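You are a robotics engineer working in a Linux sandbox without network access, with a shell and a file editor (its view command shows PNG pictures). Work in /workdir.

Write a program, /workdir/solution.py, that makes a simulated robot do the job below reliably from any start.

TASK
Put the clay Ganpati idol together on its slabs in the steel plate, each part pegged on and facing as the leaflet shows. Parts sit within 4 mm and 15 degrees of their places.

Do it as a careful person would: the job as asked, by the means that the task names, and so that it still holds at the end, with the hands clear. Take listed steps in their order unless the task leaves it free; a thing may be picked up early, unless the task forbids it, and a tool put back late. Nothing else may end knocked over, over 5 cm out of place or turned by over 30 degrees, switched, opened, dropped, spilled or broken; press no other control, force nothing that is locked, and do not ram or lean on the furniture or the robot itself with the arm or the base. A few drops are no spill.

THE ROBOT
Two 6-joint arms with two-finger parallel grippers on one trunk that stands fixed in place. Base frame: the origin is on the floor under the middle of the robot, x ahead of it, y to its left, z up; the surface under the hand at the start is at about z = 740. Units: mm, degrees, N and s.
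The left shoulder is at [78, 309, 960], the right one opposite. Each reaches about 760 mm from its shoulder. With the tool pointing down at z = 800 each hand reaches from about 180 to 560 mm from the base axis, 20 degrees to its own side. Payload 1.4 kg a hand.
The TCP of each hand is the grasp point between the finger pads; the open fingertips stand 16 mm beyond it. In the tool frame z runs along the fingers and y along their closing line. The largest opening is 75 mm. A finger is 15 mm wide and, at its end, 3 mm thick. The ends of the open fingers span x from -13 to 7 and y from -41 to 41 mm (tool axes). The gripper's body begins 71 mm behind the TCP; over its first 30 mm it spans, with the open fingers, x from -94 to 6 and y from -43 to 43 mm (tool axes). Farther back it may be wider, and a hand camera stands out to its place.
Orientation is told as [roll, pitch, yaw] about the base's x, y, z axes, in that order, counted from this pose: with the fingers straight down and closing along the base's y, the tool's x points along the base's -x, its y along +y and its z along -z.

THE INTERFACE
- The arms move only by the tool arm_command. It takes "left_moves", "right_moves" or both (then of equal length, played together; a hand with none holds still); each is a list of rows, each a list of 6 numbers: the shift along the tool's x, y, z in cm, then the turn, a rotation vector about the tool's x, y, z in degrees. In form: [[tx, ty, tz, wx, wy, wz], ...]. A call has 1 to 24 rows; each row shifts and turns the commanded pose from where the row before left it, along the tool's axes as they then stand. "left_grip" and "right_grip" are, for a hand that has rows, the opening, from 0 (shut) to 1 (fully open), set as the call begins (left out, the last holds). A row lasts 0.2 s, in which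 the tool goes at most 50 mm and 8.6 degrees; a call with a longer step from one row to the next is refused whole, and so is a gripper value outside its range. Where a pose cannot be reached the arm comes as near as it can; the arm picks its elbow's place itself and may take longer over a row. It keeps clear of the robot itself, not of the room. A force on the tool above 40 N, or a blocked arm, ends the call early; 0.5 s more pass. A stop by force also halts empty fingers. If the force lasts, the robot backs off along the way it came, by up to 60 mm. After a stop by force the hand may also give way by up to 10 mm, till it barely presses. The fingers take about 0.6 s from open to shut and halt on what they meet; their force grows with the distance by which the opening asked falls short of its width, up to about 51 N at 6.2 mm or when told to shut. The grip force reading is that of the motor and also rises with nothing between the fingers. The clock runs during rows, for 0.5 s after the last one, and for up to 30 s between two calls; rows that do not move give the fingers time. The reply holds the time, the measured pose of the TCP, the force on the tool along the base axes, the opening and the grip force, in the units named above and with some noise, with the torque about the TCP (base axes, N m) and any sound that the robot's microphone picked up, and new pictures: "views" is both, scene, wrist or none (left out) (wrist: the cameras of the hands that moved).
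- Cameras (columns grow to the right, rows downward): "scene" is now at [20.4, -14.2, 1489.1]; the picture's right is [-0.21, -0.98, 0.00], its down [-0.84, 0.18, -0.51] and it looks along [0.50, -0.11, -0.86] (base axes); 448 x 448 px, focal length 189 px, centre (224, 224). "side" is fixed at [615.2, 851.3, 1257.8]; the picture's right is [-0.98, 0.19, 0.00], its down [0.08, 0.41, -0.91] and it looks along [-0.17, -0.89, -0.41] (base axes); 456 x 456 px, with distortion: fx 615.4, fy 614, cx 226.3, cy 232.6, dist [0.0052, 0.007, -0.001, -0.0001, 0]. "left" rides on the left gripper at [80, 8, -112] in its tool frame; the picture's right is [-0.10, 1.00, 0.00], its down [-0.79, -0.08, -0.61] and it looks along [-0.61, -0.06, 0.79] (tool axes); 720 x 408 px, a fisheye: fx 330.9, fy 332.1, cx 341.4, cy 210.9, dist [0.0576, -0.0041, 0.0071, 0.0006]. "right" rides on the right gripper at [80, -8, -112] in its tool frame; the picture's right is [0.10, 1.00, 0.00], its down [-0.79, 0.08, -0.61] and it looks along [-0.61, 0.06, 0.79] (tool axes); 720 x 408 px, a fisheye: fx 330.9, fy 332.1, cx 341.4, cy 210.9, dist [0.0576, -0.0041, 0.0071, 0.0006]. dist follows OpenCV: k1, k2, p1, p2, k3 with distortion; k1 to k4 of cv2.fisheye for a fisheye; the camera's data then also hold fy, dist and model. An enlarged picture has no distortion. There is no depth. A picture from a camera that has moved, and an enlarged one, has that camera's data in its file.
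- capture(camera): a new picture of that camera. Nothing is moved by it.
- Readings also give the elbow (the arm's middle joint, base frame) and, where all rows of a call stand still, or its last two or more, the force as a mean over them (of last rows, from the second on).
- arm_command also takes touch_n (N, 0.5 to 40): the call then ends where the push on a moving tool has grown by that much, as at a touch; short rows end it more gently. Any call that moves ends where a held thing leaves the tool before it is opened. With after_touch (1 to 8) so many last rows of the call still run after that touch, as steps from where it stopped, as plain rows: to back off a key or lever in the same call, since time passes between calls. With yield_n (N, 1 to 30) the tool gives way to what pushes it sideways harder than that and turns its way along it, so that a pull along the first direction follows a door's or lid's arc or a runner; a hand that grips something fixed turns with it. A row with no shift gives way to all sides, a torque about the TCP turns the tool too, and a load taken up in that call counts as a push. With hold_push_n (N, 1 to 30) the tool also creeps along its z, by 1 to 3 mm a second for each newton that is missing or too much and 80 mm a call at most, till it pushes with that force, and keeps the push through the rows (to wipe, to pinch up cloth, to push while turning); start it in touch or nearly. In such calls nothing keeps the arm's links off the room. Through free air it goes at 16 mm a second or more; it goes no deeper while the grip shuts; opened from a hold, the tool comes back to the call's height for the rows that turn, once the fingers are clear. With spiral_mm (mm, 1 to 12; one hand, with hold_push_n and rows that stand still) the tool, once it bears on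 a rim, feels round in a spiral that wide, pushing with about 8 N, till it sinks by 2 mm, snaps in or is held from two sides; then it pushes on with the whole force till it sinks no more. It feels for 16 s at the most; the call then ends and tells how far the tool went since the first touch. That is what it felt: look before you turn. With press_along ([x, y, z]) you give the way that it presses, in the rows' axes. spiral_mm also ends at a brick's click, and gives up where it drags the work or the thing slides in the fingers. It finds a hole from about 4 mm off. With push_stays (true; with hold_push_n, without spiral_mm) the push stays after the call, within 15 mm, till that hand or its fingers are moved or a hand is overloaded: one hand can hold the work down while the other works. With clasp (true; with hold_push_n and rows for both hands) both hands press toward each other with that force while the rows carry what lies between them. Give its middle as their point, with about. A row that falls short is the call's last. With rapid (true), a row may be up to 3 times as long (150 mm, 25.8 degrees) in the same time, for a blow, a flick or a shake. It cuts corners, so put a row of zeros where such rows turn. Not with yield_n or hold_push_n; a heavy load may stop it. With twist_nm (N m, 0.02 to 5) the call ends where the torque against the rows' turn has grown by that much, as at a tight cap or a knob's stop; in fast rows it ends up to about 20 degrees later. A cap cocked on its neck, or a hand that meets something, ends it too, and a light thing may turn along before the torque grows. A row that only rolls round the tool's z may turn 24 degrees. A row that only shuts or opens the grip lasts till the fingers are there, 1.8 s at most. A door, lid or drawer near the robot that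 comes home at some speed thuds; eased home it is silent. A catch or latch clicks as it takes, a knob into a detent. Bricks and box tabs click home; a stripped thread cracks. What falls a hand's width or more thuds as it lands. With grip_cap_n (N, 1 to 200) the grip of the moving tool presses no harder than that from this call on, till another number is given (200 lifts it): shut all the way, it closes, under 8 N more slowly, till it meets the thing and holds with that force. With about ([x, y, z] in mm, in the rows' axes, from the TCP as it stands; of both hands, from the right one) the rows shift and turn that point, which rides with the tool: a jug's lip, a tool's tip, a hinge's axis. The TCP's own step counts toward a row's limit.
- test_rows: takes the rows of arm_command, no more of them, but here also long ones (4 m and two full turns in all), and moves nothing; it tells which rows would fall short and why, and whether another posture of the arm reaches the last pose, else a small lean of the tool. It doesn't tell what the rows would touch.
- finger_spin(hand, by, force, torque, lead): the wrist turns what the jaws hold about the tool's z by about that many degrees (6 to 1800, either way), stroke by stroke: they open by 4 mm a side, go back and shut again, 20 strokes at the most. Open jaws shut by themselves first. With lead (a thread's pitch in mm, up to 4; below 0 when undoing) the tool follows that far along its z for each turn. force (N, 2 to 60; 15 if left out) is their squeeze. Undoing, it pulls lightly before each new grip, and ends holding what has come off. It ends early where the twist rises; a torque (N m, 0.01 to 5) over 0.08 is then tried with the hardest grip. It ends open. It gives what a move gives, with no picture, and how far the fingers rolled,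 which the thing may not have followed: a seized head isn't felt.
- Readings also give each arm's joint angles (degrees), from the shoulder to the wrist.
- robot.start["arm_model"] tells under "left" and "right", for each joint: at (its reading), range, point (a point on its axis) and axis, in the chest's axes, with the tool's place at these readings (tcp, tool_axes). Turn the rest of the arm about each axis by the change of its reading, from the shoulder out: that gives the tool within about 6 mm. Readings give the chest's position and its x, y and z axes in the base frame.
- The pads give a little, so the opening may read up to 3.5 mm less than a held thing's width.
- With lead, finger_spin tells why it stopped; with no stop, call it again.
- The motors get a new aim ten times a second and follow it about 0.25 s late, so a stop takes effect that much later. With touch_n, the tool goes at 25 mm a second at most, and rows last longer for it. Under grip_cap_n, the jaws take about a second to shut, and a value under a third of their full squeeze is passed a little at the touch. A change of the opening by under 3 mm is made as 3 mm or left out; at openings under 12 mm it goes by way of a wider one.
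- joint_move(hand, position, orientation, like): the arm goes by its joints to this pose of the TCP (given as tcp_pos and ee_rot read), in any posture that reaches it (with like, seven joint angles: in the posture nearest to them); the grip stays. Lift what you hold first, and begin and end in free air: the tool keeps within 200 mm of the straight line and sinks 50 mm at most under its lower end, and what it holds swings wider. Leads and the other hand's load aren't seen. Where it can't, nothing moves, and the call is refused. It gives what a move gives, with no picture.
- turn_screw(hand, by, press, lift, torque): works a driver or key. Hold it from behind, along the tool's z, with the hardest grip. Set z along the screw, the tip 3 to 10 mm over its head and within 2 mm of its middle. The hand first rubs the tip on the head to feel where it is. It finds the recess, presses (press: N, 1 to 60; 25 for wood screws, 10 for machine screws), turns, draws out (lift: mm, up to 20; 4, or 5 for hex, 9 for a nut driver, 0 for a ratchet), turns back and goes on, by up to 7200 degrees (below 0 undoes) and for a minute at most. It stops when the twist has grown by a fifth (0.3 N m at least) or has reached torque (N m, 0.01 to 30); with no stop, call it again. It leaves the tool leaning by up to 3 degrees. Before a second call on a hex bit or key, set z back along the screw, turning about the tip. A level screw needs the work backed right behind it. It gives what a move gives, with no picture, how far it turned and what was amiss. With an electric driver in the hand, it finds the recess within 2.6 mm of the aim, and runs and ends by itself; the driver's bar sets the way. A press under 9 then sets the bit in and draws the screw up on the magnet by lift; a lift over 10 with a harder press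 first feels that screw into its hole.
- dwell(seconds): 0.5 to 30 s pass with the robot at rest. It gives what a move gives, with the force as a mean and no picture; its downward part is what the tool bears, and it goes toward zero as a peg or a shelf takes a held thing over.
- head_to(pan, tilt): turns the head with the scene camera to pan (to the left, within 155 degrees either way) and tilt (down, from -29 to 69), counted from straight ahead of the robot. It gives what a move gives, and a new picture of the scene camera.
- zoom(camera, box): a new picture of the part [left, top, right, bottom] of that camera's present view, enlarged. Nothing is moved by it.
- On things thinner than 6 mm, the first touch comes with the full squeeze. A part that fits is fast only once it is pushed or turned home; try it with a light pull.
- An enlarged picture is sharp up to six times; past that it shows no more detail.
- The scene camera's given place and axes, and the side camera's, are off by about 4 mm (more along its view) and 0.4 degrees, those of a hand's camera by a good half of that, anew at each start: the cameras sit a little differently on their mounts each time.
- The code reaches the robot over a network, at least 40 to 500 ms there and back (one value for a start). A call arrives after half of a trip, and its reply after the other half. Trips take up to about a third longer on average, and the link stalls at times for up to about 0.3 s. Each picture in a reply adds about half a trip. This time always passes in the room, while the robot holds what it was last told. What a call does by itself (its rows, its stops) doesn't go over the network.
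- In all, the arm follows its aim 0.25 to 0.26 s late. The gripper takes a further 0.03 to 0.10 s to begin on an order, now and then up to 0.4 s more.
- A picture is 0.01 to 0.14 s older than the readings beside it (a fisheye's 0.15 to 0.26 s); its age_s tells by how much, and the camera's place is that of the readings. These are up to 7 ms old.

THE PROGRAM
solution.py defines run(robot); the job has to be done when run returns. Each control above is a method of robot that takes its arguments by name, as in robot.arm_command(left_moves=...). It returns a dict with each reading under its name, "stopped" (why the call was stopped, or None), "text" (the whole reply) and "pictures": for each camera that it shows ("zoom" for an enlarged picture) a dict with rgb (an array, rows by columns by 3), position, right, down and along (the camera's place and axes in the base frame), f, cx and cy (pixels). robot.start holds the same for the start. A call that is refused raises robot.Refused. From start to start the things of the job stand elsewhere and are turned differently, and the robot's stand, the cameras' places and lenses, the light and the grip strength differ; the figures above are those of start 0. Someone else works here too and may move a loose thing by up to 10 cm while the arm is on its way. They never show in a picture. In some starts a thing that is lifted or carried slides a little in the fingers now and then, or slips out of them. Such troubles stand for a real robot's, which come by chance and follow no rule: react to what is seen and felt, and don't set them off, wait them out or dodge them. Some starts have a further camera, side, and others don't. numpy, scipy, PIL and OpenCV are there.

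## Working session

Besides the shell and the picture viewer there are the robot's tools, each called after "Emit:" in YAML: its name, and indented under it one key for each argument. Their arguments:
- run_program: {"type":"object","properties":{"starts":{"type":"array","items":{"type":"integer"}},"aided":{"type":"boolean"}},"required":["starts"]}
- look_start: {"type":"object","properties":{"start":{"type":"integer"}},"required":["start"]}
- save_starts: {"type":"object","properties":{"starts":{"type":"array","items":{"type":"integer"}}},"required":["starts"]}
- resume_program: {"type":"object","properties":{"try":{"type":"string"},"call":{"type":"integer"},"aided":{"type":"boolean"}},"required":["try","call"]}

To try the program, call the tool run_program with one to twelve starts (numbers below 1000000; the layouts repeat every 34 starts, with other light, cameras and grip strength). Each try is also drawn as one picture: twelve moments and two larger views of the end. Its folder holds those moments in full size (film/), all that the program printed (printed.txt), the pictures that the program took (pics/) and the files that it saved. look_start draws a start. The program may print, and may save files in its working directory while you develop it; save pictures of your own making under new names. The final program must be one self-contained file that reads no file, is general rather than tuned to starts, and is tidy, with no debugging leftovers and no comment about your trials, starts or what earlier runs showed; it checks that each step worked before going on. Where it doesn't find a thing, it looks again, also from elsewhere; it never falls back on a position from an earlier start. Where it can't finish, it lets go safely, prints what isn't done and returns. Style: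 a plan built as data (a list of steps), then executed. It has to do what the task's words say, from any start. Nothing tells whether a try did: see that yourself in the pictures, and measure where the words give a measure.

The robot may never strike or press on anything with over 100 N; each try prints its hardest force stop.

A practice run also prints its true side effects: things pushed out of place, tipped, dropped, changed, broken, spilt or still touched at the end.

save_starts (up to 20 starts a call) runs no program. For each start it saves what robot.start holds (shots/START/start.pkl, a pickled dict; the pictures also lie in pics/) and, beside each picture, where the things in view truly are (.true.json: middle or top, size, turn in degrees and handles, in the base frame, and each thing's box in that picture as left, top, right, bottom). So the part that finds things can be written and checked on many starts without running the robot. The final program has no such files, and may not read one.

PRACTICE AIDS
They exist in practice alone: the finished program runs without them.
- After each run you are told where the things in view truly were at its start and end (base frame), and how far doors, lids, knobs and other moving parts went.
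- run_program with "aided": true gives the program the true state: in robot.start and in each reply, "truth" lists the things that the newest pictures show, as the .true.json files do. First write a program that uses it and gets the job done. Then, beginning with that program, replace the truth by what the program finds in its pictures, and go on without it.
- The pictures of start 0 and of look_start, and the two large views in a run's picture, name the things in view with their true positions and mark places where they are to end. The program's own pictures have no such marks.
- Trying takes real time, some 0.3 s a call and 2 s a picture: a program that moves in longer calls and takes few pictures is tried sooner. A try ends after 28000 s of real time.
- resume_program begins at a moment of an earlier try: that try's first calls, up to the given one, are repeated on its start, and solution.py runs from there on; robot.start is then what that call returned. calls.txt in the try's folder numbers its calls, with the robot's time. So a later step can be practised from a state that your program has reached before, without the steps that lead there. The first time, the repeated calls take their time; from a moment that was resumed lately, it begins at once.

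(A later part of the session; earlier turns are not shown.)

Emit:
run_program:
  starts: [35,36,37,42,44,48,49,51]

```text
start 35: the program ran to its end; ended at 4301 s after 3090 calls; force stops 0; side effects: idol modak on the floor; picture: runs/020_start35/film.png
truly, at the start (base frame, mm): idol base middle [518.0, -149.0, 760.0], turned -88.0 degrees; belly ball middle [528.0, 90.0, 780.0], turned -90.0 degrees; chest piece middle [496.0, -403.0, 773.0], turned -98.0 degrees; right leg middle [348.0, 62.0, 769.0], turned 89.0 degrees; blessing arm middle [411.0, 202.0, 776.0], turned -90.0 degrees; bolster middle [492.0, 280.0, 763.0], turned -97.0 degrees; ear middle [476.0, 360.0, 745.0], turned -39.0 degrees; left leg middle [407.0, -387.0, 769.0], turned -96.0 degrees; open-handed arm middle [402.0, -481.0, 776.0], turned -90.0 degrees; bolster middle [490.0, -530.0, 763.0], turned -86.0 degrees; ear middle [589.0, -456.0, 773.0], turned -93.0 degrees; elephant head middle [626.0, 53.0, 778.0], turned -85.0 degrees; trunk middle [744.0, 140.0, 756.0], turned 104.0 degrees; crown middle [706.0, -455.0, 762.0], turned -130.0 degrees; little modak middle [341.0, -579.0, 751.0], turned -126.0 degrees; little mouse middle [387.0, 349.0, 749.0], turned 25.0 degrees
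truly, at the end (base frame, mm): idol base middle [456.0, -125.0, 760.0], turned -88.0 degrees; belly ball middle [468.0, -124.0, 795.0], turned -89.0 degrees; chest piece middle [468.0, -124.0, 831.0], turned -89.0 degrees; right leg middle [443.0, -87.0, 784.0], turned -89.0 degrees; blessing arm middle [446.0, -72.0, 814.0], turned -89.0 degrees; bolster middle [500.0, -68.0, 778.0], turned 92.0 degrees; ear middle [469.0, -77.0, 860.0], turned 92.0 degrees; left leg middle [446.0, -163.0, 784.0], turned -89.0 degrees; open-handed arm middle [441.0, -178.0, 814.0], turned -89.0 degrees; bolster middle [503.0, -179.0, 778.0], turned 92.0 degrees; ear middle [470.0, -171.0, 860.0], turned -90.0 degrees; elephant head middle [465.0, -123.0, 866.0], turned -92.0 degrees; trunk middle [441.0, -132.0, 835.0], turned -89.0 degrees; crown middle [467.0, -123.0, 901.0], turned -107.0 degrees; little modak middle [-389.0, -484.0, 11.0], turned -56.0 degrees; little mouse middle [387.0, -163.0, 764.0], turned -88.0 degrees
getting ready: the pegs on the slabs do not show well enough
crown: the right arm stopped in row 11 (right hand): the held thing left the tool; the commanded pose is now the measured one
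modak: it is nowhere to be seen
halo: it has slid in the fingers
halo: it has slid in the fingers

start 36: the program ran to its end; ended at 3310 s after 2377 calls; force stops 0; side effects: none; picture: runs/020_start36/film.png
truly, at the start (base frame, mm): idol base middle [515.0, -148.0, 760.0], turned -92.0 degrees; belly ball middle [528.0, 90.0, 780.0], turned -90.0 degrees; chest piece middle [522.0, -430.0, 773.0], turned -82.0 degrees; right leg middle [389.0, 127.0, 769.0], turned 174.0 degrees; blessing arm middle [410.0, 274.0, 776.0], turned -93.0 degrees; bolster middle [392.0, 354.0, 751.0], turned 70.0 degrees; ear middle [545.0, 320.0, 745.0], turned 100.0 degrees; left leg middle [431.0, -367.0, 769.0], turned 94.0 degrees; open-handed arm middle [402.0, -481.0, 776.0], turned -90.0 degrees; bolster middle [490.0, -530.0, 763.0], turned -86.0 degrees; ear middle [565.0, -506.0, 773.0], turned 141.0 degrees; elephant head middle [689.0, 221.0, 769.0], turned -163.0 degrees; trunk middle [563.0, 211.0, 768.0], turned -152.0 degrees; crown middle [623.0, -360.0, 774.0], turned -90.0 degrees; little modak middle [371.0, -519.0, 763.0], turned -156.0 degrees; little mouse middle [472.0, 270.0, 761.0], turned -81.0 degrees
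truly, at the end (base frame, mm): idol base middle [515.0, -148.0, 760.0], turned -92.0 degrees; belly ball middle [527.0, -148.0, 795.0], turned -92.0 degrees; chest piece middle [527.0, -148.0, 831.0], turned -93.0 degrees; right leg middle [505.0, -110.0, 784.0], turned -92.0 degrees; blessing arm middle [508.0, -95.0, 814.0], turned -92.0 degrees; bolster middle [558.0, -205.0, 778.0], turned -92.0 degrees; ear middle [527.0, -195.0, 860.0], turned -93.0 degrees; left leg middle [502.0, -185.0, 784.0], turned -92.0 degrees; open-handed arm middle [496.0, -200.0, 814.0], turned -92.0 degrees; bolster middle [562.0, -94.0, 778.0], turned 88.0 degrees; ear middle [532.0, -101.0, 860.0], turned 86.0 degrees; elephant head middle [525.0, -148.0, 866.0], turned -92.0 degrees; trunk middle [501.0, -157.0, 835.0], turned -93.0 degrees; crown middle [528.0, -148.0, 901.0], turned -60.0 degrees; little modak middle [468.0, -198.0, 810.0], turned 179.0 degrees; little mouse middle [444.0, -182.0, 764.0], turned -91.0 degrees
head: it is not where it was seen
head: it is not where it was seen
head: there is no way to take it
head: there is no way to take it
head: there is no way to take it
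head: it is not where it was seen
halo: it is not where it was seen
halo: the left arm finds no way
The idol is put together.

start 37: the program ran to its end; ended at 2805 s after 2033 calls; force stops 0; side effects: idol trunk on the floor; idol halo is still touched; idol chest does not stay where it was left; idol ear right does not stay where it was left; picture: runs/020_start37/film.png
truly, at the start (base frame, mm): idol base middle [533.0, -240.0, 760.0], turned -90.0 degrees; belly ball middle [511.0, -13.0, 780.0], turned -90.0 degrees; chest piece middle [563.0, -449.0, 773.0], turned 153.0 degrees; right leg middle [385.0, -35.0, 769.0], turned 8.0 degrees; blessing arm middle [350.0, 86.0, 776.0], turned -31.0 degrees; bolster middle [589.0, 224.0, 751.0], turned 9.0 degrees; ear middle [487.0, 96.0, 773.0], turned 13.0 degrees; left leg middle [404.0, -498.0, 769.0], turned -11.0 degrees; open-handed arm middle [402.0, -581.0, 776.0], turned -90.0 degrees; bolster middle [523.0, -585.0, 763.0], turned 79.0 degrees; ear middle [587.0, -628.0, 773.0], turned -74.0 degrees; elephant head middle [727.0, 42.0, 767.0], turned 39.0 degrees; trunk middle [623.0, 149.0, 771.0], turned -72.0 degrees; crown middle [732.0, -547.0, 762.0], turned 111.0 degrees; little modak middle [349.0, -665.0, 763.0], turned -162.0 degrees; little mouse middle [550.0, 118.0, 761.0], turned -117.0 degrees
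truly, at the end (base frame, mm): idol base middle [533.0, -240.0, 760.0], turned -90.0 degrees; belly ball middle [541.0, -221.0, 800.0], turned -112.0 degrees; chest piece middle [530.0, -189.0, 824.0], turned -164.0 degrees; right leg middle [526.0, -195.0, 788.0], turned -70.0 degrees; blessing arm middle [526.0, -167.0, 813.0], turned -68.0 degrees; bolster middle [578.0, -296.0, 778.0], turned -89.0 degrees; ear middle [539.0, -155.0, 836.0], turned -170.0 degrees; left leg middle [522.0, -278.0, 784.0], turned -90.0 degrees; open-handed arm middle [516.0, -293.0, 814.0], turned -89.0 degrees; bolster middle [579.0, -184.0, 778.0], turned 91.0 degrees; ear middle [486.0, -169.0, 817.0], turned 156.0 degrees; elephant head middle [370.0, -115.0, 764.0], turned 8.0 degrees; trunk middle [274.0, -110.0, 13.0], turned 32.0 degrees; crown middle [732.0, -547.0, 762.0], turned 111.0 degrees; little modak middle [487.0, -292.0, 810.0], turned 178.0 degrees; little mouse middle [463.0, -277.0, 764.0], turned -90.0 degrees
crown: there is no way to take it
crown: there is no way to take it
crown: there is no way to take it
crown: there is no way to take it
crown: there is no way to take it
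crown: there is no way to take it
crown: there is no way to take it
halo: the right arm stopped in row 4 (right hand): the held thing left the tool; the commanded pose is now the measured one
halo: something lies where it was to rest

start 42: the program ran to its end; ended at 3531 s after 2329 calls; force stops 0; side effects: none; picture: runs/020_start42/film.png
truly, at the start (base frame, mm): idol base middle [510.0, -90.0, 760.0], turned -89.0 degrees; belly ball middle [528.0, 140.0, 780.0], turned -90.0 degrees; chest piece middle [510.0, -377.0, 773.0], turned -124.0 degrees; right leg middle [370.0, 135.0, 769.0], turned -28.0 degrees; blessing arm middle [388.0, 360.0, 764.0], turned 134.0 degrees; bolster middle [357.0, 301.0, 763.0], turned -174.0 degrees; ear middle [539.0, 254.0, 773.0], turned 158.0 degrees; left leg middle [398.0, -356.0, 769.0], turned -76.0 degrees; open-handed arm middle [402.0, -431.0, 776.0], turned -90.0 degrees; bolster middle [492.0, -466.0, 763.0], turned -7.0 degrees; ear middle [555.0, -479.0, 773.0], turned 146.0 degrees; elephant head middle [648.0, 155.0, 778.0], turned 14.0 degrees; trunk middle [756.0, 282.0, 756.0], turned 123.0 degrees; crown middle [623.0, -310.0, 774.0], turned -90.0 degrees; little modak middle [442.0, -506.0, 763.0], turned -88.0 degrees; little mouse middle [461.0, 399.0, 749.0], turned 3.0 degrees
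truly, at the end (base frame, mm): idol base middle [510.0, -90.0, 760.0], turned -89.0 degrees; belly ball middle [522.0, -89.0, 795.0], turned -91.0 degrees; chest piece middle [522.0, -89.0, 831.0], turned -91.0 degrees; right leg middle [499.0, -51.0, 784.0], turned -86.0 degrees; blessing arm middle [501.0, -36.0, 814.0], turned -89.0 degrees; bolster middle [554.0, -33.0, 778.0], turned -117.0 degrees; ear middle [524.0, -137.0, 860.0], turned -89.0 degrees; left leg middle [500.0, -128.0, 784.0], turned -90.0 degrees; open-handed arm middle [494.0, -144.0, 814.0], turned -88.0 degrees; bolster middle [556.0, -145.0, 778.0], turned 91.0 degrees; ear middle [526.0, -42.0, 860.0], turned 90.0 degrees; elephant head middle [521.0, -89.0, 866.0], turned -95.0 degrees; trunk middle [497.0, -96.0, 835.0], turned -93.0 degrees; crown middle [523.0, -89.0, 901.0], turned -69.0 degrees; little modak middle [465.0, -143.0, 810.0], turned -94.0 degrees; little mouse middle [441.0, -127.0, 764.0], turned -85.0 degrees
trunk: it does not sit as it should
left ear: it has slid in the fingers
halo: the right arm stopped in row 4 (right hand): the held thing left the tool; the commanded pose is now the measured one
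halo: it does not go onto its peg
right bolster: it does not sit as it should
right bolster: there is no way to take it
right bolster: there is no way to take it
right bolster: there is no way to take it
right bolster: there is no way to take it

start 44: the program ran to its end; ended at 4203 s after 2756 calls; force stops 0; side effects: none; picture: runs/020_start44/film.png
truly, at the start (base frame, mm): idol base middle [409.0, -252.0, 760.0], turned -90.0 degrees; belly ball middle [428.0, -10.0, 780.0], turned -90.0 degrees; chest piece middle [434.0, -465.0, 773.0], turned 19.0 degrees; right leg middle [259.0, 18.0, 769.0], turned -82.0 degrees; blessing arm middle [255.0, 208.0, 764.0], turned 88.0 degrees; bolster middle [350.0, 203.0, 757.0], turned -127.0 degrees; ear middle [432.0, 221.0, 745.0], turned -107.0 degrees; left leg middle [324.0, -490.0, 769.0], turned -128.0 degrees; open-handed arm middle [302.0, -581.0, 776.0], turned -90.0 degrees; bolster middle [390.0, -630.0, 763.0], turned -86.0 degrees; ear middle [472.0, -544.0, 773.0], turned -165.0 degrees; elephant head middle [543.0, 12.0, 778.0], turned -160.0 degrees; trunk middle [599.0, 187.0, 756.0], turned 166.0 degrees; crown middle [624.0, -515.0, 762.0], turned 172.0 degrees; little modak middle [236.0, -623.0, 752.0], turned -73.0 degrees; little mouse middle [433.0, 124.0, 761.0], turned -83.0 degrees
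truly, at the end (base frame, mm): idol base middle [409.0, -252.0, 760.0], turned -90.0 degrees; belly ball middle [420.0, -252.0, 795.0], turned -89.0 degrees; chest piece middle [420.0, -251.0, 831.0], turned -90.0 degrees; right leg middle [397.0, -214.0, 784.0], turned -90.0 degrees; blessing arm middle [400.0, -198.0, 814.0], turned -90.0 degrees; bolster middle [455.0, -196.0, 778.0], turned -90.0 degrees; ear middle [409.0, -289.0, 861.0], turned -158.0 degrees; left leg middle [397.0, -290.0, 784.0], turned -92.0 degrees; open-handed arm middle [391.0, -305.0, 814.0], turned -87.0 degrees; bolster middle [454.0, -308.0, 778.0], turned 90.0 degrees; ear middle [423.0, -204.0, 860.0], turned 90.0 degrees; elephant head middle [418.0, -251.0, 866.0], turned -92.0 degrees; trunk middle [395.0, -259.0, 835.0], turned -92.0 degrees; crown middle [421.0, -251.0, 901.0], turned -161.0 degrees; little modak middle [318.0, 81.0, 763.0], turned -142.0 degrees; little mouse middle [339.0, -288.0, 764.0], turned -90.0 degrees
trunk: it is not where it was seen
left ear: it is not where it was seen
left ear: it is not where it was seen
left ear: it is not where it was seen
left ear: it is not where it was seen
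left ear: it is not where it was seen
modak: the open-handed arm cannot be made out
left ear: it does not sit as it should
left ear: it is nowhere to be seen

start 48: the program ran to its end; ended at 3711 s after 2534 calls; force stops 0; side effects: none; picture: runs/020_start48/film.png
truly, at the start (base frame, mm): idol base middle [417.0, -181.0, 760.0], turned -89.0 degrees; belly ball middle [420.0, 44.0, 780.0], turned -91.0 degrees; chest piece middle [464.0, -425.0, 773.0], turned 14.0 degrees; right leg middle [285.0, 65.0, 769.0], turned 144.0 degrees; blessing arm middle [473.0, 211.0, 776.0], turned 82.0 degrees; bolster middle [372.0, 145.0, 763.0], turned 108.0 degrees; ear middle [344.0, 322.0, 745.0], turned 18.0 degrees; left leg middle [335.0, -408.0, 769.0], turned -166.0 degrees; open-handed arm middle [302.0, -531.0, 776.0], turned -90.0 degrees; bolster middle [491.0, -501.0, 763.0], turned -75.0 degrees; ear middle [430.0, -588.0, 773.0], turned -61.0 degrees; elephant head middle [585.0, 87.0, 771.0], turned 76.0 degrees; trunk middle [586.0, 205.0, 751.0], turned 24.0 degrees; crown middle [612.0, -498.0, 762.0], turned -167.0 degrees; little modak middle [283.0, -595.0, 763.0], turned -90.0 degrees; little mouse middle [268.0, 179.0, 761.0], turned 175.0 degrees
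truly, at the end (base frame, mm): idol base middle [417.0, -181.0, 760.0], turned -89.0 degrees; belly ball middle [429.0, -181.0, 795.0], turned -92.0 degrees; chest piece middle [429.0, -181.0, 831.0], turned -89.0 degrees; right leg middle [404.0, -144.0, 784.0], turned -89.0 degrees; blessing arm middle [359.0, 115.0, 776.0], turned 73.0 degrees; bolster middle [460.0, -124.0, 778.0], turned 92.0 degrees; ear middle [432.0, -228.0, 860.0], turned -89.0 degrees; left leg middle [407.0, -219.0, 784.0], turned -88.0 degrees; open-handed arm middle [401.0, -234.0, 814.0], turned -88.0 degrees; bolster middle [464.0, -236.0, 778.0], turned 91.0 degrees; ear middle [430.0, -133.0, 860.0], turned 93.0 degrees; elephant head middle [427.0, -180.0, 866.0], turned -91.0 degrees; trunk middle [404.0, -189.0, 835.0], turned -90.0 degrees; crown middle [430.0, -180.0, 901.0], turned -115.0 degrees; little modak middle [372.0, -234.0, 810.0], turned -103.0 degrees; little mouse middle [348.0, -220.0, 764.0], turned -89.0 degrees
blessing arm: the left camera cannot get there
blessing arm: the left camera cannot get there
blessing arm: the left camera cannot get there
blessing arm: the left camera cannot get there
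blessing arm: the left camera cannot get there
trunk: the right arm stopped in row 6 (right hand): the held thing left the tool; the commanded pose is now the measured one
left ear: it is not where it was seen
halo: it has slid in the fingers
blessing arm: the fingers did not close on it as they should

start 49: the program ran to its end; ended at 3156 s after 2160 calls; force stops 0; side effects: none; picture: runs/020_start49/film.png
truly, at the start (base frame, mm): idol base middle [489.0, -80.0, 760.0], turned -89.0 degrees; belly ball middle [528.0, 140.0, 780.0], turned -90.0 degrees; chest piece middle [524.0, -303.0, 773.0], turned -82.0 degrees; right leg middle [333.0, 133.0, 764.0], turned 109.0 degrees; blessing arm middle [494.0, 324.0, 776.0], turned 108.0 degrees; bolster middle [570.0, 248.0, 763.0], turned -176.0 degrees; ear middle [528.0, 365.0, 745.0], turned 137.0 degrees; left leg middle [403.0, -331.0, 769.0], turned -99.0 degrees; open-handed arm middle [394.0, -425.0, 776.0], turned -93.0 degrees; bolster middle [504.0, -383.0, 763.0], turned -34.0 degrees; ear middle [557.0, -476.0, 773.0], turned 112.0 degrees; elephant head middle [723.0, 237.0, 766.0], turned 112.0 degrees; trunk middle [656.0, 230.0, 756.0], turned -69.0 degrees; crown middle [621.0, -314.0, 774.0], turned -93.0 degrees; little modak middle [376.0, -525.0, 751.0], turned -26.0 degrees; little mouse middle [361.0, 363.0, 749.0], turned 101.0 degrees
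truly, at the end (base frame, mm): idol base middle [489.0, -80.0, 760.0], turned -89.0 degrees; belly ball middle [500.0, -80.0, 795.0], turned -87.0 degrees; chest piece middle [500.0, -79.0, 831.0], turned -85.0 degrees; right leg middle [476.0, -43.0, 784.0], turned -89.0 degrees; blessing arm middle [478.0, -27.0, 814.0], turned -88.0 degrees; bolster middle [532.0, -23.0, 778.0], turned 92.0 degrees; ear middle [496.0, -32.0, 860.0], turned 102.0 degrees; left leg middle [478.0, -118.0, 784.0], turned -89.0 degrees; open-handed arm middle [473.0, -133.0, 814.0], turned -89.0 degrees; bolster middle [535.0, -135.0, 778.0], turned -89.0 degrees; ear middle [506.0, -126.0, 860.0], turned -88.0 degrees; elephant head middle [497.0, -79.0, 866.0], turned -86.0 degrees; trunk middle [475.0, -90.0, 835.0], turned -84.0 degrees; crown middle [621.0, -314.0, 774.0], turned -93.0 degrees; little modak middle [376.0, -525.0, 751.0], turned -26.0 degrees; little mouse middle [419.0, -118.0, 764.0], turned -90.0 degrees
blessing arm: the fingers did not close on it as they should
right ear: the fingers met something on their way
right ear: the fingers did not close on it as they should
left ear: it has slid in the fingers
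left ear: there is no way to take it
left ear: there is no way to take it
left ear: the fingers met something on their way
left ear: it does not go onto its peg
left ear: it does not sit as it should

start 51: the program ran to its end; ended at 3397 s after 2005 calls; force stops 0; side effects: none; picture: runs/020_start51/film.png
truly, at the start (base frame, mm): idol base middle [504.0, -145.0, 760.0], turned -92.0 degrees; belly ball middle [516.0, 89.0, 780.0], turned -90.0 degrees; chest piece middle [496.0, -394.0, 773.0], turned -113.0 degrees; right leg middle [395.0, 106.0, 769.0], turned -84.0 degrees; blessing arm middle [453.0, 352.0, 764.0], turned 24.0 degrees; bolster middle [380.0, 247.0, 763.0], turned 113.0 degrees; ear middle [545.0, 187.0, 773.0], turned -42.0 degrees; left leg middle [399.0, -352.0, 769.0], turned 176.0 degrees; open-handed arm middle [402.0, -481.0, 776.0], turned -90.0 degrees; bolster middle [502.0, -486.0, 763.0], turned 39.0 degrees; ear middle [549.0, -536.0, 773.0], turned -17.0 degrees; elephant head middle [617.0, 186.0, 778.0], turned 90.0 degrees; trunk middle [706.0, 161.0, 756.0], turned -10.0 degrees; crown middle [623.0, -360.0, 774.0], turned -90.0 degrees; little modak middle [470.0, -548.0, 763.0], turned -11.0 degrees; little mouse middle [521.0, 344.0, 749.0], turned -60.0 degrees
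truly, at the end (base frame, mm): idol base middle [504.0, -145.0, 760.0], turned -92.0 degrees; belly ball middle [515.0, -145.0, 795.0], turned -92.0 degrees; chest piece middle [515.0, -145.0, 831.0], turned -91.0 degrees; right leg middle [493.0, -107.0, 784.0], turned -92.0 degrees; blessing arm middle [497.0, -92.0, 814.0], turned -91.0 degrees; bolster middle [551.0, -90.0, 778.0], turned 88.0 degrees; ear middle [519.0, -98.0, 860.0], turned 89.0 degrees; left leg middle [491.0, -181.0, 784.0], turned -91.0 degrees; open-handed arm middle [485.0, -196.0, 814.0], turned -94.0 degrees; bolster middle [548.0, -202.0, 778.0], turned 88.0 degrees; ear middle [516.0, -192.0, 860.0], turned -92.0 degrees; elephant head middle [514.0, -145.0, 866.0], turned -92.0 degrees; trunk middle [490.0, -153.0, 835.0], turned -92.0 degrees; crown middle [516.0, -145.0, 901.0], turned -54.0 degrees; little modak middle [457.0, -193.0, 810.0], turned -11.0 degrees; little mouse middle [433.0, -179.0, 764.0], turned -90.0 degrees
trunk: it is not where it was seen
halo: the fingers did not close on it as they should
The idol is put together.
```

```bash
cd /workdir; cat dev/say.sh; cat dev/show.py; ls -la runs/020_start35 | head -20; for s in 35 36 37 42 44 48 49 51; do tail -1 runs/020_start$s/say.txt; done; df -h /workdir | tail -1
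```

```text
#!/bin/bash
# say.sh run first last : lines of say.txt between two call numbers, without the fit details
awk -v a=$2 -v b=$3 '$1+0>=a && $1+0<=b' /workdir/runs/$1/say.txt | sed 's/np.float64(\([-0-9.inf]*\))/\1/g' | grep -v "${4:-fitted}" | cut -c1-150
"""python dev/show.py run n1 n2 ...: draws the fits logged at those call numbers;  c a b: creep lines"""
import sys; sys.path.insert(0,'/workdir/dev')
from data import *
import lib
def body(t): return Body(getattr(lib,t[0]).solid,t[1])
def view_of(d):
    v=View(cv2.imdecode(d['jpg'],1),d['T'],d['f'],d['c']); v.hand=d['hand']; v.hidden_by=[body(t) for t in d['hidden']]; return v
def shot_of(s):
    sh=Shot(view_of(s['view']),(),{n:(getattr(lib,k).solid,(T,)) for n,(k,T) in s['things'].items()},[body(t) for t in s['blockers']]); sh.trace(1.5); return sh
def draw(sh,size=380):
    im=sh.picture.rgb.copy(); k=size/im.shape[1]; im=cv2.resize(im,(size,size),interpolation=cv2.INTER_AREA if k<1 else cv2.INTER_LINEAR)
    for n in sh.rims:
        _,_,uv,d=sh.traced(n); m,s=nearest_edges(sh.picture,uv,d,.9)
        for p,a in zip(uv,(s>.2)&(abs(m)<.8)): cv2.circle(im,tuple((p*k*16-8).astype(int)),10,(0,255,0) if a else (255,0,0),-1,cv2.LINE_AA,4)
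    return im
def sheet(ims,cols=4,out='/workdir/tmp/a.png'):
    cols=min(cols,len(ims)); ims=ims+[ims[0]*0]*(-len(ims)%cols); cv2.imwrite(out,np.concatenate([np.concatenate(ims[i:i+cols],1) for i in range(0,len(ims),cols)])[...,::-1])
if __name__=='__main__':
    L=load('/workdir/runs/'+sys.argv[1])
    if sys.argv[2]=='c':
        for e in L:
            if e['_name']=='creep' and int(sys.argv[3])<=e['_n']<=int(sys.argv[4]): l,a,p,f=e['v']; print(e['_n'],'%.1f'%l,a,'%.1f'%p,f)
    else:
        ims=[]
        for e in L:
            if 'shots' in e and str(e['_n']) in sys.argv[2:]:
                for s in e['shots'][-2:]: im=draw(shot_of(s)); cv2.putText(im,'%d %s'%(e['_n'],e['_name']),(4,14),0,.45,(255,255,0)); ims.append(im)
        sheet(ims)
total 22104
drwxr-xr-x  4 agent agent     4096 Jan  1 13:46 .
drwxr-xr-x 72 agent agent     4096 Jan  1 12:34 ..
-rw-r--r--  1 agent agent    73393 Jan  1  1970 calls.txt
drwxr-xr-x  2 agent agent     4096 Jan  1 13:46 film
-rw-r--r--  1 agent agent  1187174 Jan  1  1970 film.png
-rw-r--r--  1 agent agent 21273523 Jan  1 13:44 log.pkl
drwxr-xr-x  2 agent agent    36864 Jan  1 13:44 pics
-rw-r--r--  1 agent agent      285 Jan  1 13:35 printed.txt
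-rw-r--r--  1 agent agent    25164 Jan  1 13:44 say.txt
-rw-r--r--  1 agent agent      140 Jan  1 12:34 solution.py
3090 t4301 END cpu 503
2377 t3310 END cpu 454
2033 t2805 END cpu 366
2329 t3531 END cpu 440
2756 t4203 END cpu 489
2534 t3711 END cpu 470
2160 t3156 END cpu 446
2005 t3397 END cpu 353
/dev/vda        252G   14G   68G  17% /
```

```bash
cd /workdir && cat src/72_looking.py
```

```text
# ======================================================================== finding out where things are

NEIGHBOURHOOD = 95.0


def is_gone(share, length):
    """Whether so little of an outline is borne out that the thing can't be there."""
    return share < 0.3 and length > 40


class Scout:
    """Keeps the room up to date with the cameras."""

    def __init__(self, rig):
        self.rig, self.robot, self.scene_error, self.inspected = rig, rig.robot, np.eye(4), []

    @property
    def room(self):
        return self.rig.room

    def overview(self, pan=-10, tilt=58):
        """The table as the scene camera shows it with the empty arms out of the way."""
        for arm in self.rig.arms:
            self.rig.step_aside(arm)
        whole = View.of(self.robot.head_to(pan=pan, tilt=tilt)['pictures']['scene'])
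        uv = whole.project([(x, y, TABLE) for x in range(180, 860, 20) for y in range(-760, 560, 20)])
        tiles, side = [], 75
        for top in np.arange(uv[:, 1].min(), uv[:, 1].max() - 12, 62):
            u = uv[(uv[:, 1] >= top) & (uv[:, 1] < top + side), 0]
            for left in np.linspace(u.min(), u.max() - side, int(np.ceil((np.ptp(u) - side) / 64)) + 1):
                corner = np.clip([left, top], 0, len(whole.rgb) - side).astype(int)
                reply = self.robot.zoom(camera='scene', box=[*corner.tolist(), *(corner + side).tolist()])
                tiles.append(View.of(reply['pictures']['zoom']))
        plan = mosaic(tiles, whole, (150, -800), (930, 620))
        plan.T = self.scene_error @ plan.T
        return plan

    def locate_slabs(self):
        """An overview that shows the slabs, and their pose."""
        for pan, tilt in ((-10, 58), (-22, 52), (2, 62)):
            plan = self.overview(pan, tilt)
            base = find_base(plan)
            if base is not None:
                error = pose(p=(base[:3, 3] - plan.eye) * (TABLE - base[2, 3]) / (base[2, 3] - plan.eye[2]))
                return plan, base, error
        raise Trouble('the slabs are not to be seen')

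    def survey(self):
        """Finds the slabs, the furniture and the parts roughly, from above."""
        plan, base, error = self.locate_slabs()
        self.scene_error, plan.T, base = error @ self.scene_error, error @ plan.T, error @ base
        self.rig.room, self.rig.doubt = Room(base, *find_furniture(plan, base)), 18
        self.guess(plan, False)

    def guess(self, plan, in_plate):
        """Puts what an overview shows in the place of earlier guesses, as far as it explains the clay there."""
        def shows(piece, known):
            region = silhouette(piece, plan)
            return not region.any() or unexplained(plan, known)[region].mean() > 0.3

        room, earlier = self.room, self.room.loose
        room.loose = [piece for piece in earlier if piece.sure and shows(piece, [])]
        room.loose += recognise(plan, self.missing(), room.pieces(), room.levels,
                                lambda at: room.on_table(at) and (in_plate or not room.in_plate(at)))
        room.loose += [piece for piece in earlier if piece not in room.loose and shows(piece, room.pieces())]
        keep('plan', plan, room)  # dev

    def missing(self):
        """The kinds of the parts that are neither seated, nor held, nor surely found."""
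        kinds = [step.kind for step in PLAN if step.name not in self.room.seated]
        for piece in [arm.load for arm in self.rig.arms if arm.load] + [piece for piece in self.room.loose if piece.sure]:
            if piece.kind in kinds:
                kinds.remove(piece.kind)
        return kinds

    def calibrate(self):
        """Learns the arms' errors from the pegs of the bare slabs, seen in many postures."""
        rig, base, sightings = self.rig, self.room.base, []
        for arm in rig.arms:
            visited, seen = [arm.q], 0
            while seen < 10 and len(visited) < 20:
                rig.visit(arm, rig.vantages(arm, apply(base, BASE_PEGS), (200, 400), (25, 88),
                                            lambda ways, q: -cdist(q, visited).min(1) / 20))
                visited.append(arm.q)
                view = arm.look(base[:3, 3] + 25 * Z, 130)
                match = match_base_pegs(view, base, 50)
                if match:
                    sightings.append(Sighting(view, arm.posture, *match))
                    seen += 1
            rig.step_aside(arm)
        models = {arm.hand: arm.model for arm in rig.arms}
        misses = calibrate(sightings, models, base)[1] if sightings else []
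        sightings = [sighting for sighting, miss in zip(sightings, misses) if miss < 2.5]
        if min(sum(sighting.view.hand == hand for sighting in sightings) for hand in HANDS) < 5:
            raise Trouble('the pegs on the slabs do not show well enough')
        found, misses = calibrate(sightings, models, base)
        log('calibrated', misses, (found - base)[:3, 3])  # dev
        self.room.move(found @ inv(base))
        self.scene_error, rig.doubt = found @ inv(base) @ self.scene_error, 0

    def take_vantage(self, arm, centre, pieces, earlier, ranges=(220, 340), elevations=(20, 85)):
        """Brings a camera to see a place or the pieces there from another side than earlier pictures did."""
        def dislike(ways, _):
            return 8 * np.maximum(ways @ sides.T - 0.4, 0).max(1, initial=0) + 3 * (ways[:, 2] - 0.75) ** 2

        sides = np.reshape([unit(view.eye - centre) for view in earlier], (-1, 3))
        points = centre + 15 * np.r_[bearing(np.arange(0, 360, 90), 0), [Z]]
        if norm((arm.other.tool[:3, 3] - centre)[:2]) < 260:
            self.rig.step_aside(arm.other)
        self.rig.visit(arm, self.rig.vantages(arm, points, ranges, elevations, dislike, pieces))

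    def inspect(self, centre, pieces=()):
        """Looks at a place closely and brings the loose parts there up to date; gives those, and the pictures."""
        def near(at, radius=0.0):
            return (norm((at - centre)[:2]) < NEIGHBOURHOOD + 0.3 * radius and room.on_table(at)
                    and all(view.shows(view.project(at), 0.5 * radius * view.scale(at)) for view in views))

        arm = min((arm for arm in self.rig.arms if not arm.load), key=lambda arm: norm(centre - SHOULDER[arm.hand]))
        room, views = self.room, []
        for _ in range(2):
            self.take_vantage(arm, centre, pieces, views)
            views.append(arm.look(centre, 135))
        if room.in_plate(centre):
            self.fit_idol([view.facing(centre, 135, 2) for view in views], centre, 8)
        expected = [piece for piece in room.loose if piece in pieces or near(piece.centre, piece.radius)]
        found = [piece for piece in sorted(expected, key=lambda piece: -piece.share) if self.confirm(piece, views)]
        unseated = [step.kind for step in PLAN if step.name not in room.seated]
        for view in views:
            for piece in recognise(view.facing(centre, 135, 1.6), unseated, room.pieces(), room.levels, near):
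                expected.append(piece)
                room.loose.append(piece)
                if self.confirm(piece, views):
                    found.append(piece)
                    alike = [other for other in room.loose if other.sure and other.kind is piece.kind]
                    for other in alike if len(alike) > unseated.count(piece.kind) else []:
                        other.sure = other in found
        for piece in expected:
            if piece not in found and not self.is_bare(piece, views):
                room.loose.append(piece)
        self.inspected.append(centre)
        return found, views

    def is_bare(self, piece, views):
        """Whether pictures show a piece's place, and no clay there but that of other parts."""
        known, clay = self.room.pieces(), []
        for view in close_ups(piece, views):
            points, normals = piece.rim(view.eye, [*known, *view.hidden_by], 2, view)
            if len(points):
                clay += list(sample(unexplained(view, known), view.project(points - 3 * normals)[None])[0])
        under_others = any(other.distance(piece.centre[None])[0] < 5 for other in known)
        return np.mean(clay) < 0.2 if len(clay) > piece.radius else under_others

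    def confirm(self, piece, views):
        """Makes sure of a loose piece from close pictures, or strikes it off."""
        known = self.room.pieces(piece)
        seen = tested([piece], close_ups(piece, views), known)[0] if piece.sure else piece
        if not piece.sure or seen.share < piece.share - 0.12:
            seen = identify(piece, views, known, self.room.levels)
        log('seen', piece.kind.shape.__name__, piece.sure, round(seen.share, 2), seen.centre - piece.centre)  # dev
        keep('confirm', seen, views, known)  # dev
        piece.sure = seen.share > 0.62
        if piece.sure:
            piece.T, piece.share = seen.T, seen.share
        else:
            self.room.loose.remove(piece)
        return piece.sure

    def find(self, kind, seat):
        """The loose part of a kind that lies nearest to a seat, as close pictures have just shown it, and those."""
        looked = []
        for search in (list, self.look_over, lambda: self.unseen_places(looked[:1])):
            places, before = search(), len(looked)
            while True:
                likely = sorted((piece for piece in self.room.loose if piece.kind is kind
                                 and all(norm(piece.centre - centre) > 25 for centre in looked[before:])),
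                                key=lambda piece: norm(piece.centre - seat) - 300 * piece.sure)[:1]
                if not likely and not places:
                    break
                centre = likely[0].centre if likely else places.pop(0)
                looked += [centre] * len(likely)
                with contextlib.suppress(OutOfReach):
                    found, views = self.inspect(centre, likely)
                    for piece in found:
                        if piece.kind is kind and (piece in likely or norm(piece.centre - centre) < 25):
                            return piece, views
        raise Lost('it is nowhere to be seen')

    def look_over(self):
        """Renews the guesses from a new overview; gives their places."""
        self.guess(self.overview(), True)
        return [piece.centre for piece in sorted(self.room.loose, key=lambda piece: piece.share) if not piece.sure]

    def unseen_places(self, last_seen):
        """Places all over the table: first those round where a part was last seen, or else on the boards."""
        room = self.room
        places = np.array([(room.base[0, 3] + ahead, y, BOARD)
                           for ahead in range(-190, 280, 115) for y in range(-690, 500, 115)])
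        places = places[room.on_table(places)]
        if last_seen:
            return list(places[np.argsort(norm(places - last_seen[0]))])
        ranks = np.min([np.maximum(board.distance(places), 0) for board in room.levels], 0)
        ranks += 300 * room.in_plate(places) + 300 * (cdist(places, [*self.inspected, Z]).min(1) < 50)
        return list(places[np.argsort(ranks)])

    def fit_idol(self, views, pivot, reach, doubted=(), holder=None):
        """Fits the seated parts and a holder's load to pictures, in the first one's reckoning; gives their shares."""
        room, idol = self.room, loosely(np.eye(4), pivot, (0.4, 0.4, 0.7), reach / 3)
        things = {}
        for name, piece in room.seated.items():
            play = (0, 0) if name == 'slabs' else ((2, 2, 6), 1.2) if name in doubted else ((0.8, 0.8, 2), 0.4)
            things[name] = piece.solid, (*idol, *loosely(piece.T, apply(piece.T, piece.kind.hole), *play))
        if holder:
            things['load'] = holder.load.solid, (holder.tool, *loosely(holder.load.T, (0, 0, 4), (2, 4, 2), (2, 1, 2)))
        shots = [Shot(view, () if view is views[0] else loosely(view.T, pivot, 0.4, reach / 2), things, room.loose)
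                 for view in views]
        for shot in shots if reach > 4 else []:
            slide([shot], shot.camera[1] if shot is not shots[0] else idol[1], reach)
        fit(shots, (3, 2.5, 2, 1.3, 0.9, 0.9))
        log('fitted', 'idol', idol[1].x, 'cam', *(shot.camera[1].x[3:] for shot in shots[1:]),  # dev
            *((name, things[name][1][-2].x) for name in (['load'] if holder else [*doubted][-1:])))  # dev
        keep('observe', shots)  # dev
        for name, piece in room.seated.items():
            piece.T = end_of(things[name][1])
        if holder:
            holder.load.T = inv(holder.tool) @ end_of(things['load'][1])
        return {name: agreement(shots, name) for name in things}

    def review(self, doubted, may_have_moved=True):
        """Looks at the idol from several sides; gives the shares of its parts."""
        room = self.room
        centre, views = apply(room.base, (0, 0, 60)), []
        for arm in self.rig.arms:
            for _ in range(0 if arm.load else 3 if arm.other.load else 2):
                self.take_vantage(arm, centre, list(room.seated.values()), views, (260, 380), (12, 60))
                views.append(arm.look(centre, 135, 2))
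        shares = self.fit_idol(views, centre, 8, doubted)
        if may_have_moved and shares['slabs'][0] < 0.35:
            _, base, error = self.locate_slabs()
            room.move_idol(error @ base)
            return self.review(doubted, False)
        room.level()
        return shares
```

```bash
cd /workdir && grep -n "TROUBLE\|STATE\|PICK" runs/020_start35/say.txt | cut -d: -f2- | cut -c1-110 | awk '{printf "%s | ", $0} END {print ""}' | sed 's/STATE //g' | fold -w 4000
```

```text
258 t347 TROUBLE getting ready the pegs on the slabs do not show well enough | 411 t556 right bolster cpu 60 | 419 t568 PICK bolster left 23 36 | 443 t605 right bolster cpu 67 | 500 t680 left bolster cpu 70 | 515 t699 PICK bolster right 23 12 | 542 t741 left bolster cpu 79 | 609 t830 belly cpu 82 | 619 t843 PICK belly right 55 48 | 657 t904 belly cpu 93 | 712 t976 right leg cpu 96 | 726 t996 PICK right_leg right 27 24 | 760 t1059 right leg cpu 112 | 810 t1123 left leg cpu 116 | 822 t1137 PICK left_leg right 63 0 | 844 t1179 left leg cpu 127 | 891 t1239 mouse cpu 131 | 904 t1256 PICK mouse left 13 36 | 931 t1300 mouse cpu 139 | 981 t1366 chest cpu 143 | 993 t1383 PICK chest right 44 0 | 1022 t1433 chest cpu 154 | 1075 t1507 blessing arm cpu 159 | 1086 t1521 PICK blessing_arm left 20 50 | 1110 t1566 blessing arm cpu 172 | 1165 t1637 open-handed arm cpu 176 | 1175 t1650 PICK open_arm right 20 48 | 1206 t1702 open-handed arm cpu 188 | 1258 t1768 head cpu 193 | 1273 t1787 PICK head left 46 48 | 1302 t1834 head cpu 203 | 1350 t1897 trunk cpu 207 | 1363 t1914 PICK trunk left 13 50 | 1392 t1968 trunk cpu 224 | 1434 t2026 trunk cpu 227 | 1490 t2104 right ear cpu 232 | 1498 t2117 PICK ear left 43 32 | 1524 t2164 right ear cpu 246 | 1572 t2238 right ear cpu 249 | 1618 t2298 left ear cpu 254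 | 1631 t2312 PICK ear right 14 23 | 1656 t2361 left ear cpu 268 | 1710 t2438 crown cpu 275 | 1730 t2469 PICK halo right 14 50 | 1759 t2524 crown cpu 291 | 1762 t2531 TROUBLE crown the right arm stopped in row 11 (right hand): the held thing left the tool; the comma | 1766 t2534 crown cpu 292 | 1790 t2567 crown cpu 297 | 1803 t2588 PICK crown right 43 47 | 1832 t2642 crown cpu 314 | 1882 t2709 modak cpu 319 | 2511 t3513 TROUBLE modak it is nowhere to be seen | 2513 t3516 halo cpu 412 | 2525 t3530 PICK halo right 10 60 | 2563 t3597 halo cpu 423 | 2586 t3636 halo cpu 424 | 2597 t3647 PICK halo right 10 24 | 2627 t3697 halo cpu 431 | 2635 t3711 TROUBLE halo it has slid in the fingers | 2637 t3714 halo cpu 432 | 2641 t3716 TROUBLE halo it has slid in the fingers | 2643 t3719 halo cpu 433 | 2712 t3816 modak cpu 449 | 
```

View /workdir/runs/020_start35/film.png

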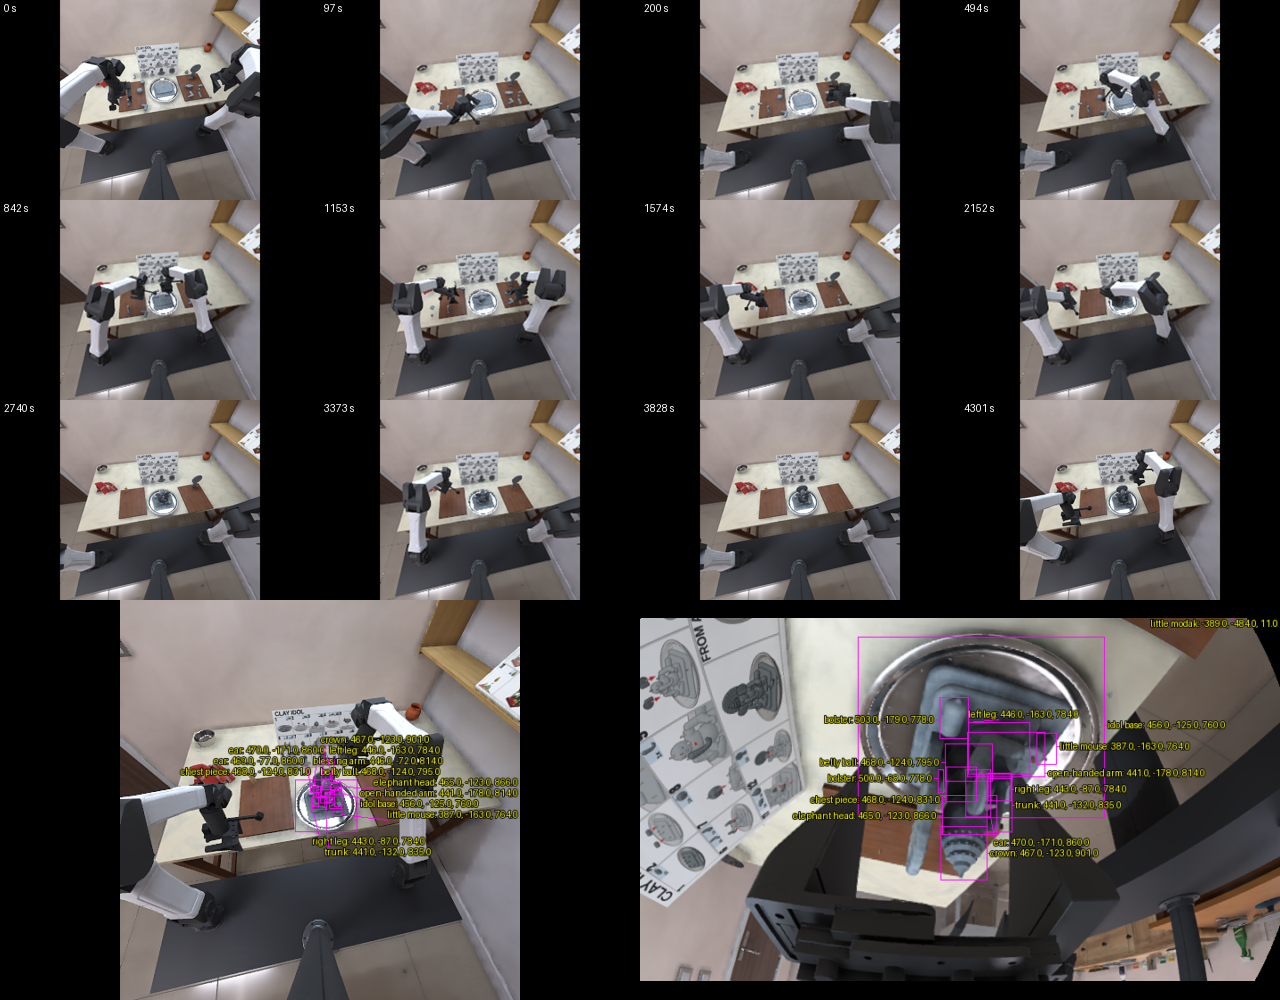

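```bash
cd /workdir && dev/say.sh 020_start35 1710 1800; sed -n '1756,1764p' runs/020_start35/calls.txt | cut -c1-200; echo; dev/say.sh 020_start35 2513 2712
```

```text
1710 t2438 shares 0.88 0.83 [2.5 5.9]
1710 t2438 STATE crown cpu 275
1719 t2450 seen crown False 0.93 [-0.2 -2.3 -2.5]
1719 t2450 seen halo True 0.78 [0.  0.5 0. ]
1719 t2450 direct []
1719 t2450 detours left 0 []
1719 t2450 detours right 0 []
1730 t2469 seen crown True 0.85 [ 0.8  1.2 -0.5]
1730 t2469 seen halo True 0.87 [-0.   0.7 -0. ]
1730 t2469 direct []
1730 t2469 detours left 0 []
1730 t2469 detours right 8 [(53.6, 'rest'), (24.8, 'rest'), (24.7, 'rest')]
1730 t2469 PICK halo right 14 50
1739 t2492 sighted 0.86 [-0.1 -0.6 -1.9] [ 0.2 -0.1  0. ]
1746 t2502 sighted 0.89 [-0.7 -0.6 -0. ] [-0.  -0.1 -0.2]
1752 t2512 gripped 13.8 12.0 17.0 [-2.1  0.1 -3.5]
1759 t2524 load 14 0.86 [-3.  -1.7  3.1] [11.7 -1.8  7.1] 9.4
1759 t2524 STATE crown cpu 291
1759 t2524 onward [(44.8, 'rest'), (13.7, 'rest'), (11.2, 'rest')]
1761 t2529 STOPPED stopped in row 11 (right hand): the held thing left the tool; the commanded pose is now the measured one
1762 t2531 TROUBLE crown the right arm stopped in row 11 (right hand): the held thing left the tool; the commanded pose is now the measured one
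1766 t2534 STATE crown cpu 292
1790 t2567 AUDIT right bolster 0.86 [0.3 0.9]; left bolster 0.96 [0.2 0.6]; belly 0.80 [0.6 0.7]; right leg 0.84 [0.5 0.7]; left leg 0.86 [0.9 0.4]; m
1790 t2567 STATE crown cpu 297
1756 2521.3 s arm_command
1757 2523.1 s arm_command
1758 2524.2 s arm_command
1759 2524.4 s zoom
1760 2526.1 s test_rows
1761 2528.9 s arm_command
1762 2530.8 s arm_command
1763 2531.6 s arm_command
1764 2532.5 s arm_command

2513 t3516 STATE halo cpu 412
2525 t3530 seen halo True 0.83 [-0.3  1.3 -0.1]
2525 t3530 direct []
2525 t3530 detours left 0 []
2525 t3530 detours right 47 [(47.4, 'rest'), (18.7, 'rest'), (16.3, 'rest')]
2525 t3530 PICK halo right 10 60
2533 t3552 sighted 0.81 [0.7 0.3 0.9] [-0.3 -0.3 -0. ]
2543 t3565 sighted 0.84 [-1.3 -1.   0.3] [ 0.1  0.  -0.2]
2551 t3579 gripped 10.2 8.8 20.7 [-0.2 -0.4 -0.4]
2563 t3597 load 1 0.97 [-0.1 -0.2  0.2] [ 0.2 -1.  -0. ] 8.8
2563 t3597 STATE halo cpu 423
2563 t3597 onward [(47.1, 'rest'), (16.5, 'rest'), (13.6, 'rest')]
2571 t3611 load 1 0.87 [-0.4  0.5 -0. ] [-0.1  1.1  0. ] 8.8
2580 t3626 put down 1.36
2586 t3636 STATE halo cpu 424
2597 t3647 seen halo True 0.79 [ 0.6  1.  -0.1]
2597 t3647 direct [(2.3, 'right')]
2597 t3647 PICK halo right 10 24
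2602 t3662 sighted 0.86 [-0.3 -0.8  0.1] [-0.6  0.   0.1]
2611 t3674 sighted 0.78 [-0.3 -0.5 -0.1] [-0.   0.1 -0.4]
2618 t3685 gripped 10.2 8.8 21.0 [ 0.5 -0.7  0.3]
2627 t3697 load 1 0.79 [-0.6  0.8  1. ] [-0.2  0.  -0.1] 8.8
2627 t3697 STATE halo cpu 431
2627 t3697 onward [(0.8, 'seat')]
2635 t3711 load 14 0.63 [ 6.3  1.  -0.8] [-1.5 -0.2 -0.2] 8.8
2635 t3711 TROUBLE halo it has slid in the fingers
2637 t3714 STATE halo cpu 432
2637 t3714 onward [(0.9, 'seat')]
2641 t3716 load 14 0.66 [-3.7 -1.4  1.6] [ 1.6 -2.  -1. ] 8.8
2641 t3716 TROUBLE halo it has slid in the fingers
2643 t3719 STATE halo cpu 433
2643 t3719 onward [(0.8, 'seat')]
2647 t3721 load 14 0.61 [-1.1  1.   1.5] [-0.6  2.1 -0.7] 8.8
2657 t3732 shares 0.73 0.86 [25.9  6.5  1.7]
2663 t3741 shares 0.73 0.9 [18.4  3.1  0.5]
2674 t3762 lowered -1.65
2677 t3763 shares 0.79 0.9 [-0.8  2.1  1. ]
2687 t3777 shares 0.72 0.87 [1.3 0.9]
2712 t3816 AUDIT right bolster 0.91 [0.3 0.4]; left bolster 0.89 [0.6 1.7]; belly 0.81 [0.4 0.7]; right leg 0.85 [0.5 0.5]; left leg 0.79 [1.1 0.3]; m
2712 t3816 STATE modak cpu 449
```

```bash
cd /workdir && grep -v "crown: there" runs/020_start37/printed.txt | head; dev/say.sh 020_start37 1800 2040 | grep -v "STATE crown\|direct \[\]\|TROUBLE crown"
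```

```text
halo: the right arm stopped in row 4 (right hand): the held thing left the tool; the commanded pose is now the measured one
halo: something lies where it was to rest
1802 t2462 seen crown True 0.91 [ 1.  -0.8 -1.4]
1802 t2462 seen halo True 0.78 [ 0.1 -0.9 -1.4]
1802 t2462 detours left 0 []
1802 t2462 detours right 0 []
1813 t2478 seen crown True 0.92 [-0.2  0.6  0.6]
1813 t2478 seen halo True 0.87 [-0.5  0.7  1.2]
1813 t2478 detours left 0 []
1813 t2478 detours right 0 []
1825 t2493 seen crown True 0.9 [ 1.5  0.8 -0.6]
1825 t2493 seen halo True 0.75 [ 2.8  0.6 -0.6]
1825 t2493 detours left 0 []
1825 t2493 detours right 0 []
1827 t2499 STATE modak cpu 330
1838 t2512 seen modak True 1.0 [-0.6 -0.9 -0.2]
1838 t2512 direct [(4.0, 'right')]
1838 t2512 PICK modak right 19 23
1843 t2524 sighted 1.0 [-0.1  0.2  0.6] [-0.1  0.4  0. ]
1850 t2532 sighted 1.0 [-0.2  0.2 -0. ] [-0.3  0.2  0. ]
1856 t2541 gripped 19.1 17.8 16.2 [-0.1  0.  -0.4]
1864 t2552 load 1 1.0 [-0.1  0.2  0.2] [-0.4  0.   0.1] 17.8
1864 t2552 STATE modak cpu 337
1864 t2552 onward [(0.9, 'seat')]
1877 t2571 load 1 0.99 [-0.7 -0.1  0.3] [-0.1 -1.4  0.2] 17.8
1888 t2584 shares 0.87 0.89 [35.4  1.3  1.3]
1899 t2597 shares 0.85 0.87 [14.4  1.8  0.5]
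1908 t2612 lowered -0.88
1912 t2614 shares 0.81 0.51 [0.4 1.  0.7]
1921 t2625 shares 0.64 0.88 [0.8 0.4]
1921 t2625 STATE halo cpu 342
1932 t2640 seen halo True 0.88 [-3.  -1.3  1.1]
1932 t2640 detours left 0 []
1932 t2640 detours right 7 [(50.4, 'rest'), (49.8, 'rest')]
1932 t2640 PICK halo right 43 57
1938 t2652 sighted 0.99 [-0.6 -0.6 -1.2] [0.  0.2 0. ]
1946 t2662 sighted 0.71 [0.4 1.3 0.2] [ 0.  -0.1  0. ]
1952 t2672 gripped 43.1 43.4 16.4 [ 1.  -0.4  2.5]
1954 t2679 STOPPED stopped in row 4 (right hand): the held thing left the tool; the commanded pose is now the measured one
1955 t2681 TROUBLE halo the right arm stopped in row 4 (right hand): the held thing left the tool; the commanded pose is now the measured one
1959 t2684 STATE halo cpu 350
1985 t2717 AUDIT right bolster 0.98 [0.5 1. ]; left bolster 0.81 [0.5 2.4]; belly 0.89 [1.3 1.9]; right leg 0.78 [0.5 2. ]; left leg 0.86 [0.9 0.5]; m
1985 t2717 STATE halo cpu 355
1993 t2732 seen halo False 0.81 [ 1.2 -0.  -1.2]
1993 t2732 detours left 0 []
1993 t2732 detours right 9 [(54.7, 'rest'), (42.5, 'rest')]
1993 t2732 PICK halo right 12 79
2000 t2750 sighted 0.78 [-1.7 -0.4 -0.4] [ 0.1 -1.  -0.2]
2006 t2756 sighted 0.64 [ 1.   0.4 -0.1] [ 0.2 -0.1  0.1]
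2012 t2765 gripped 12.2 10.9 19.7 [-3.1 -0.2 -1.1]
2019 t2777 load 14 0.66 [ 3.1  6.3 -0.4] [-5.1  4.4  3.3] 9.8
2019 t2777 STATE halo cpu 365
2019 t2777 onward [(42.9, 'rest'), (30.9, 'rest')]
2027 t2789 load 14 0.59 [-2.4 -2.6  0.2] [ 0.9 -1.  -5.5] 11.0
2031 t2804 put down 59.82
2031 t2804 TROUBLE halo something lies where it was to rest
2033 t2805 STATE halo cpu 366
2033 t2805 END cpu 366
```

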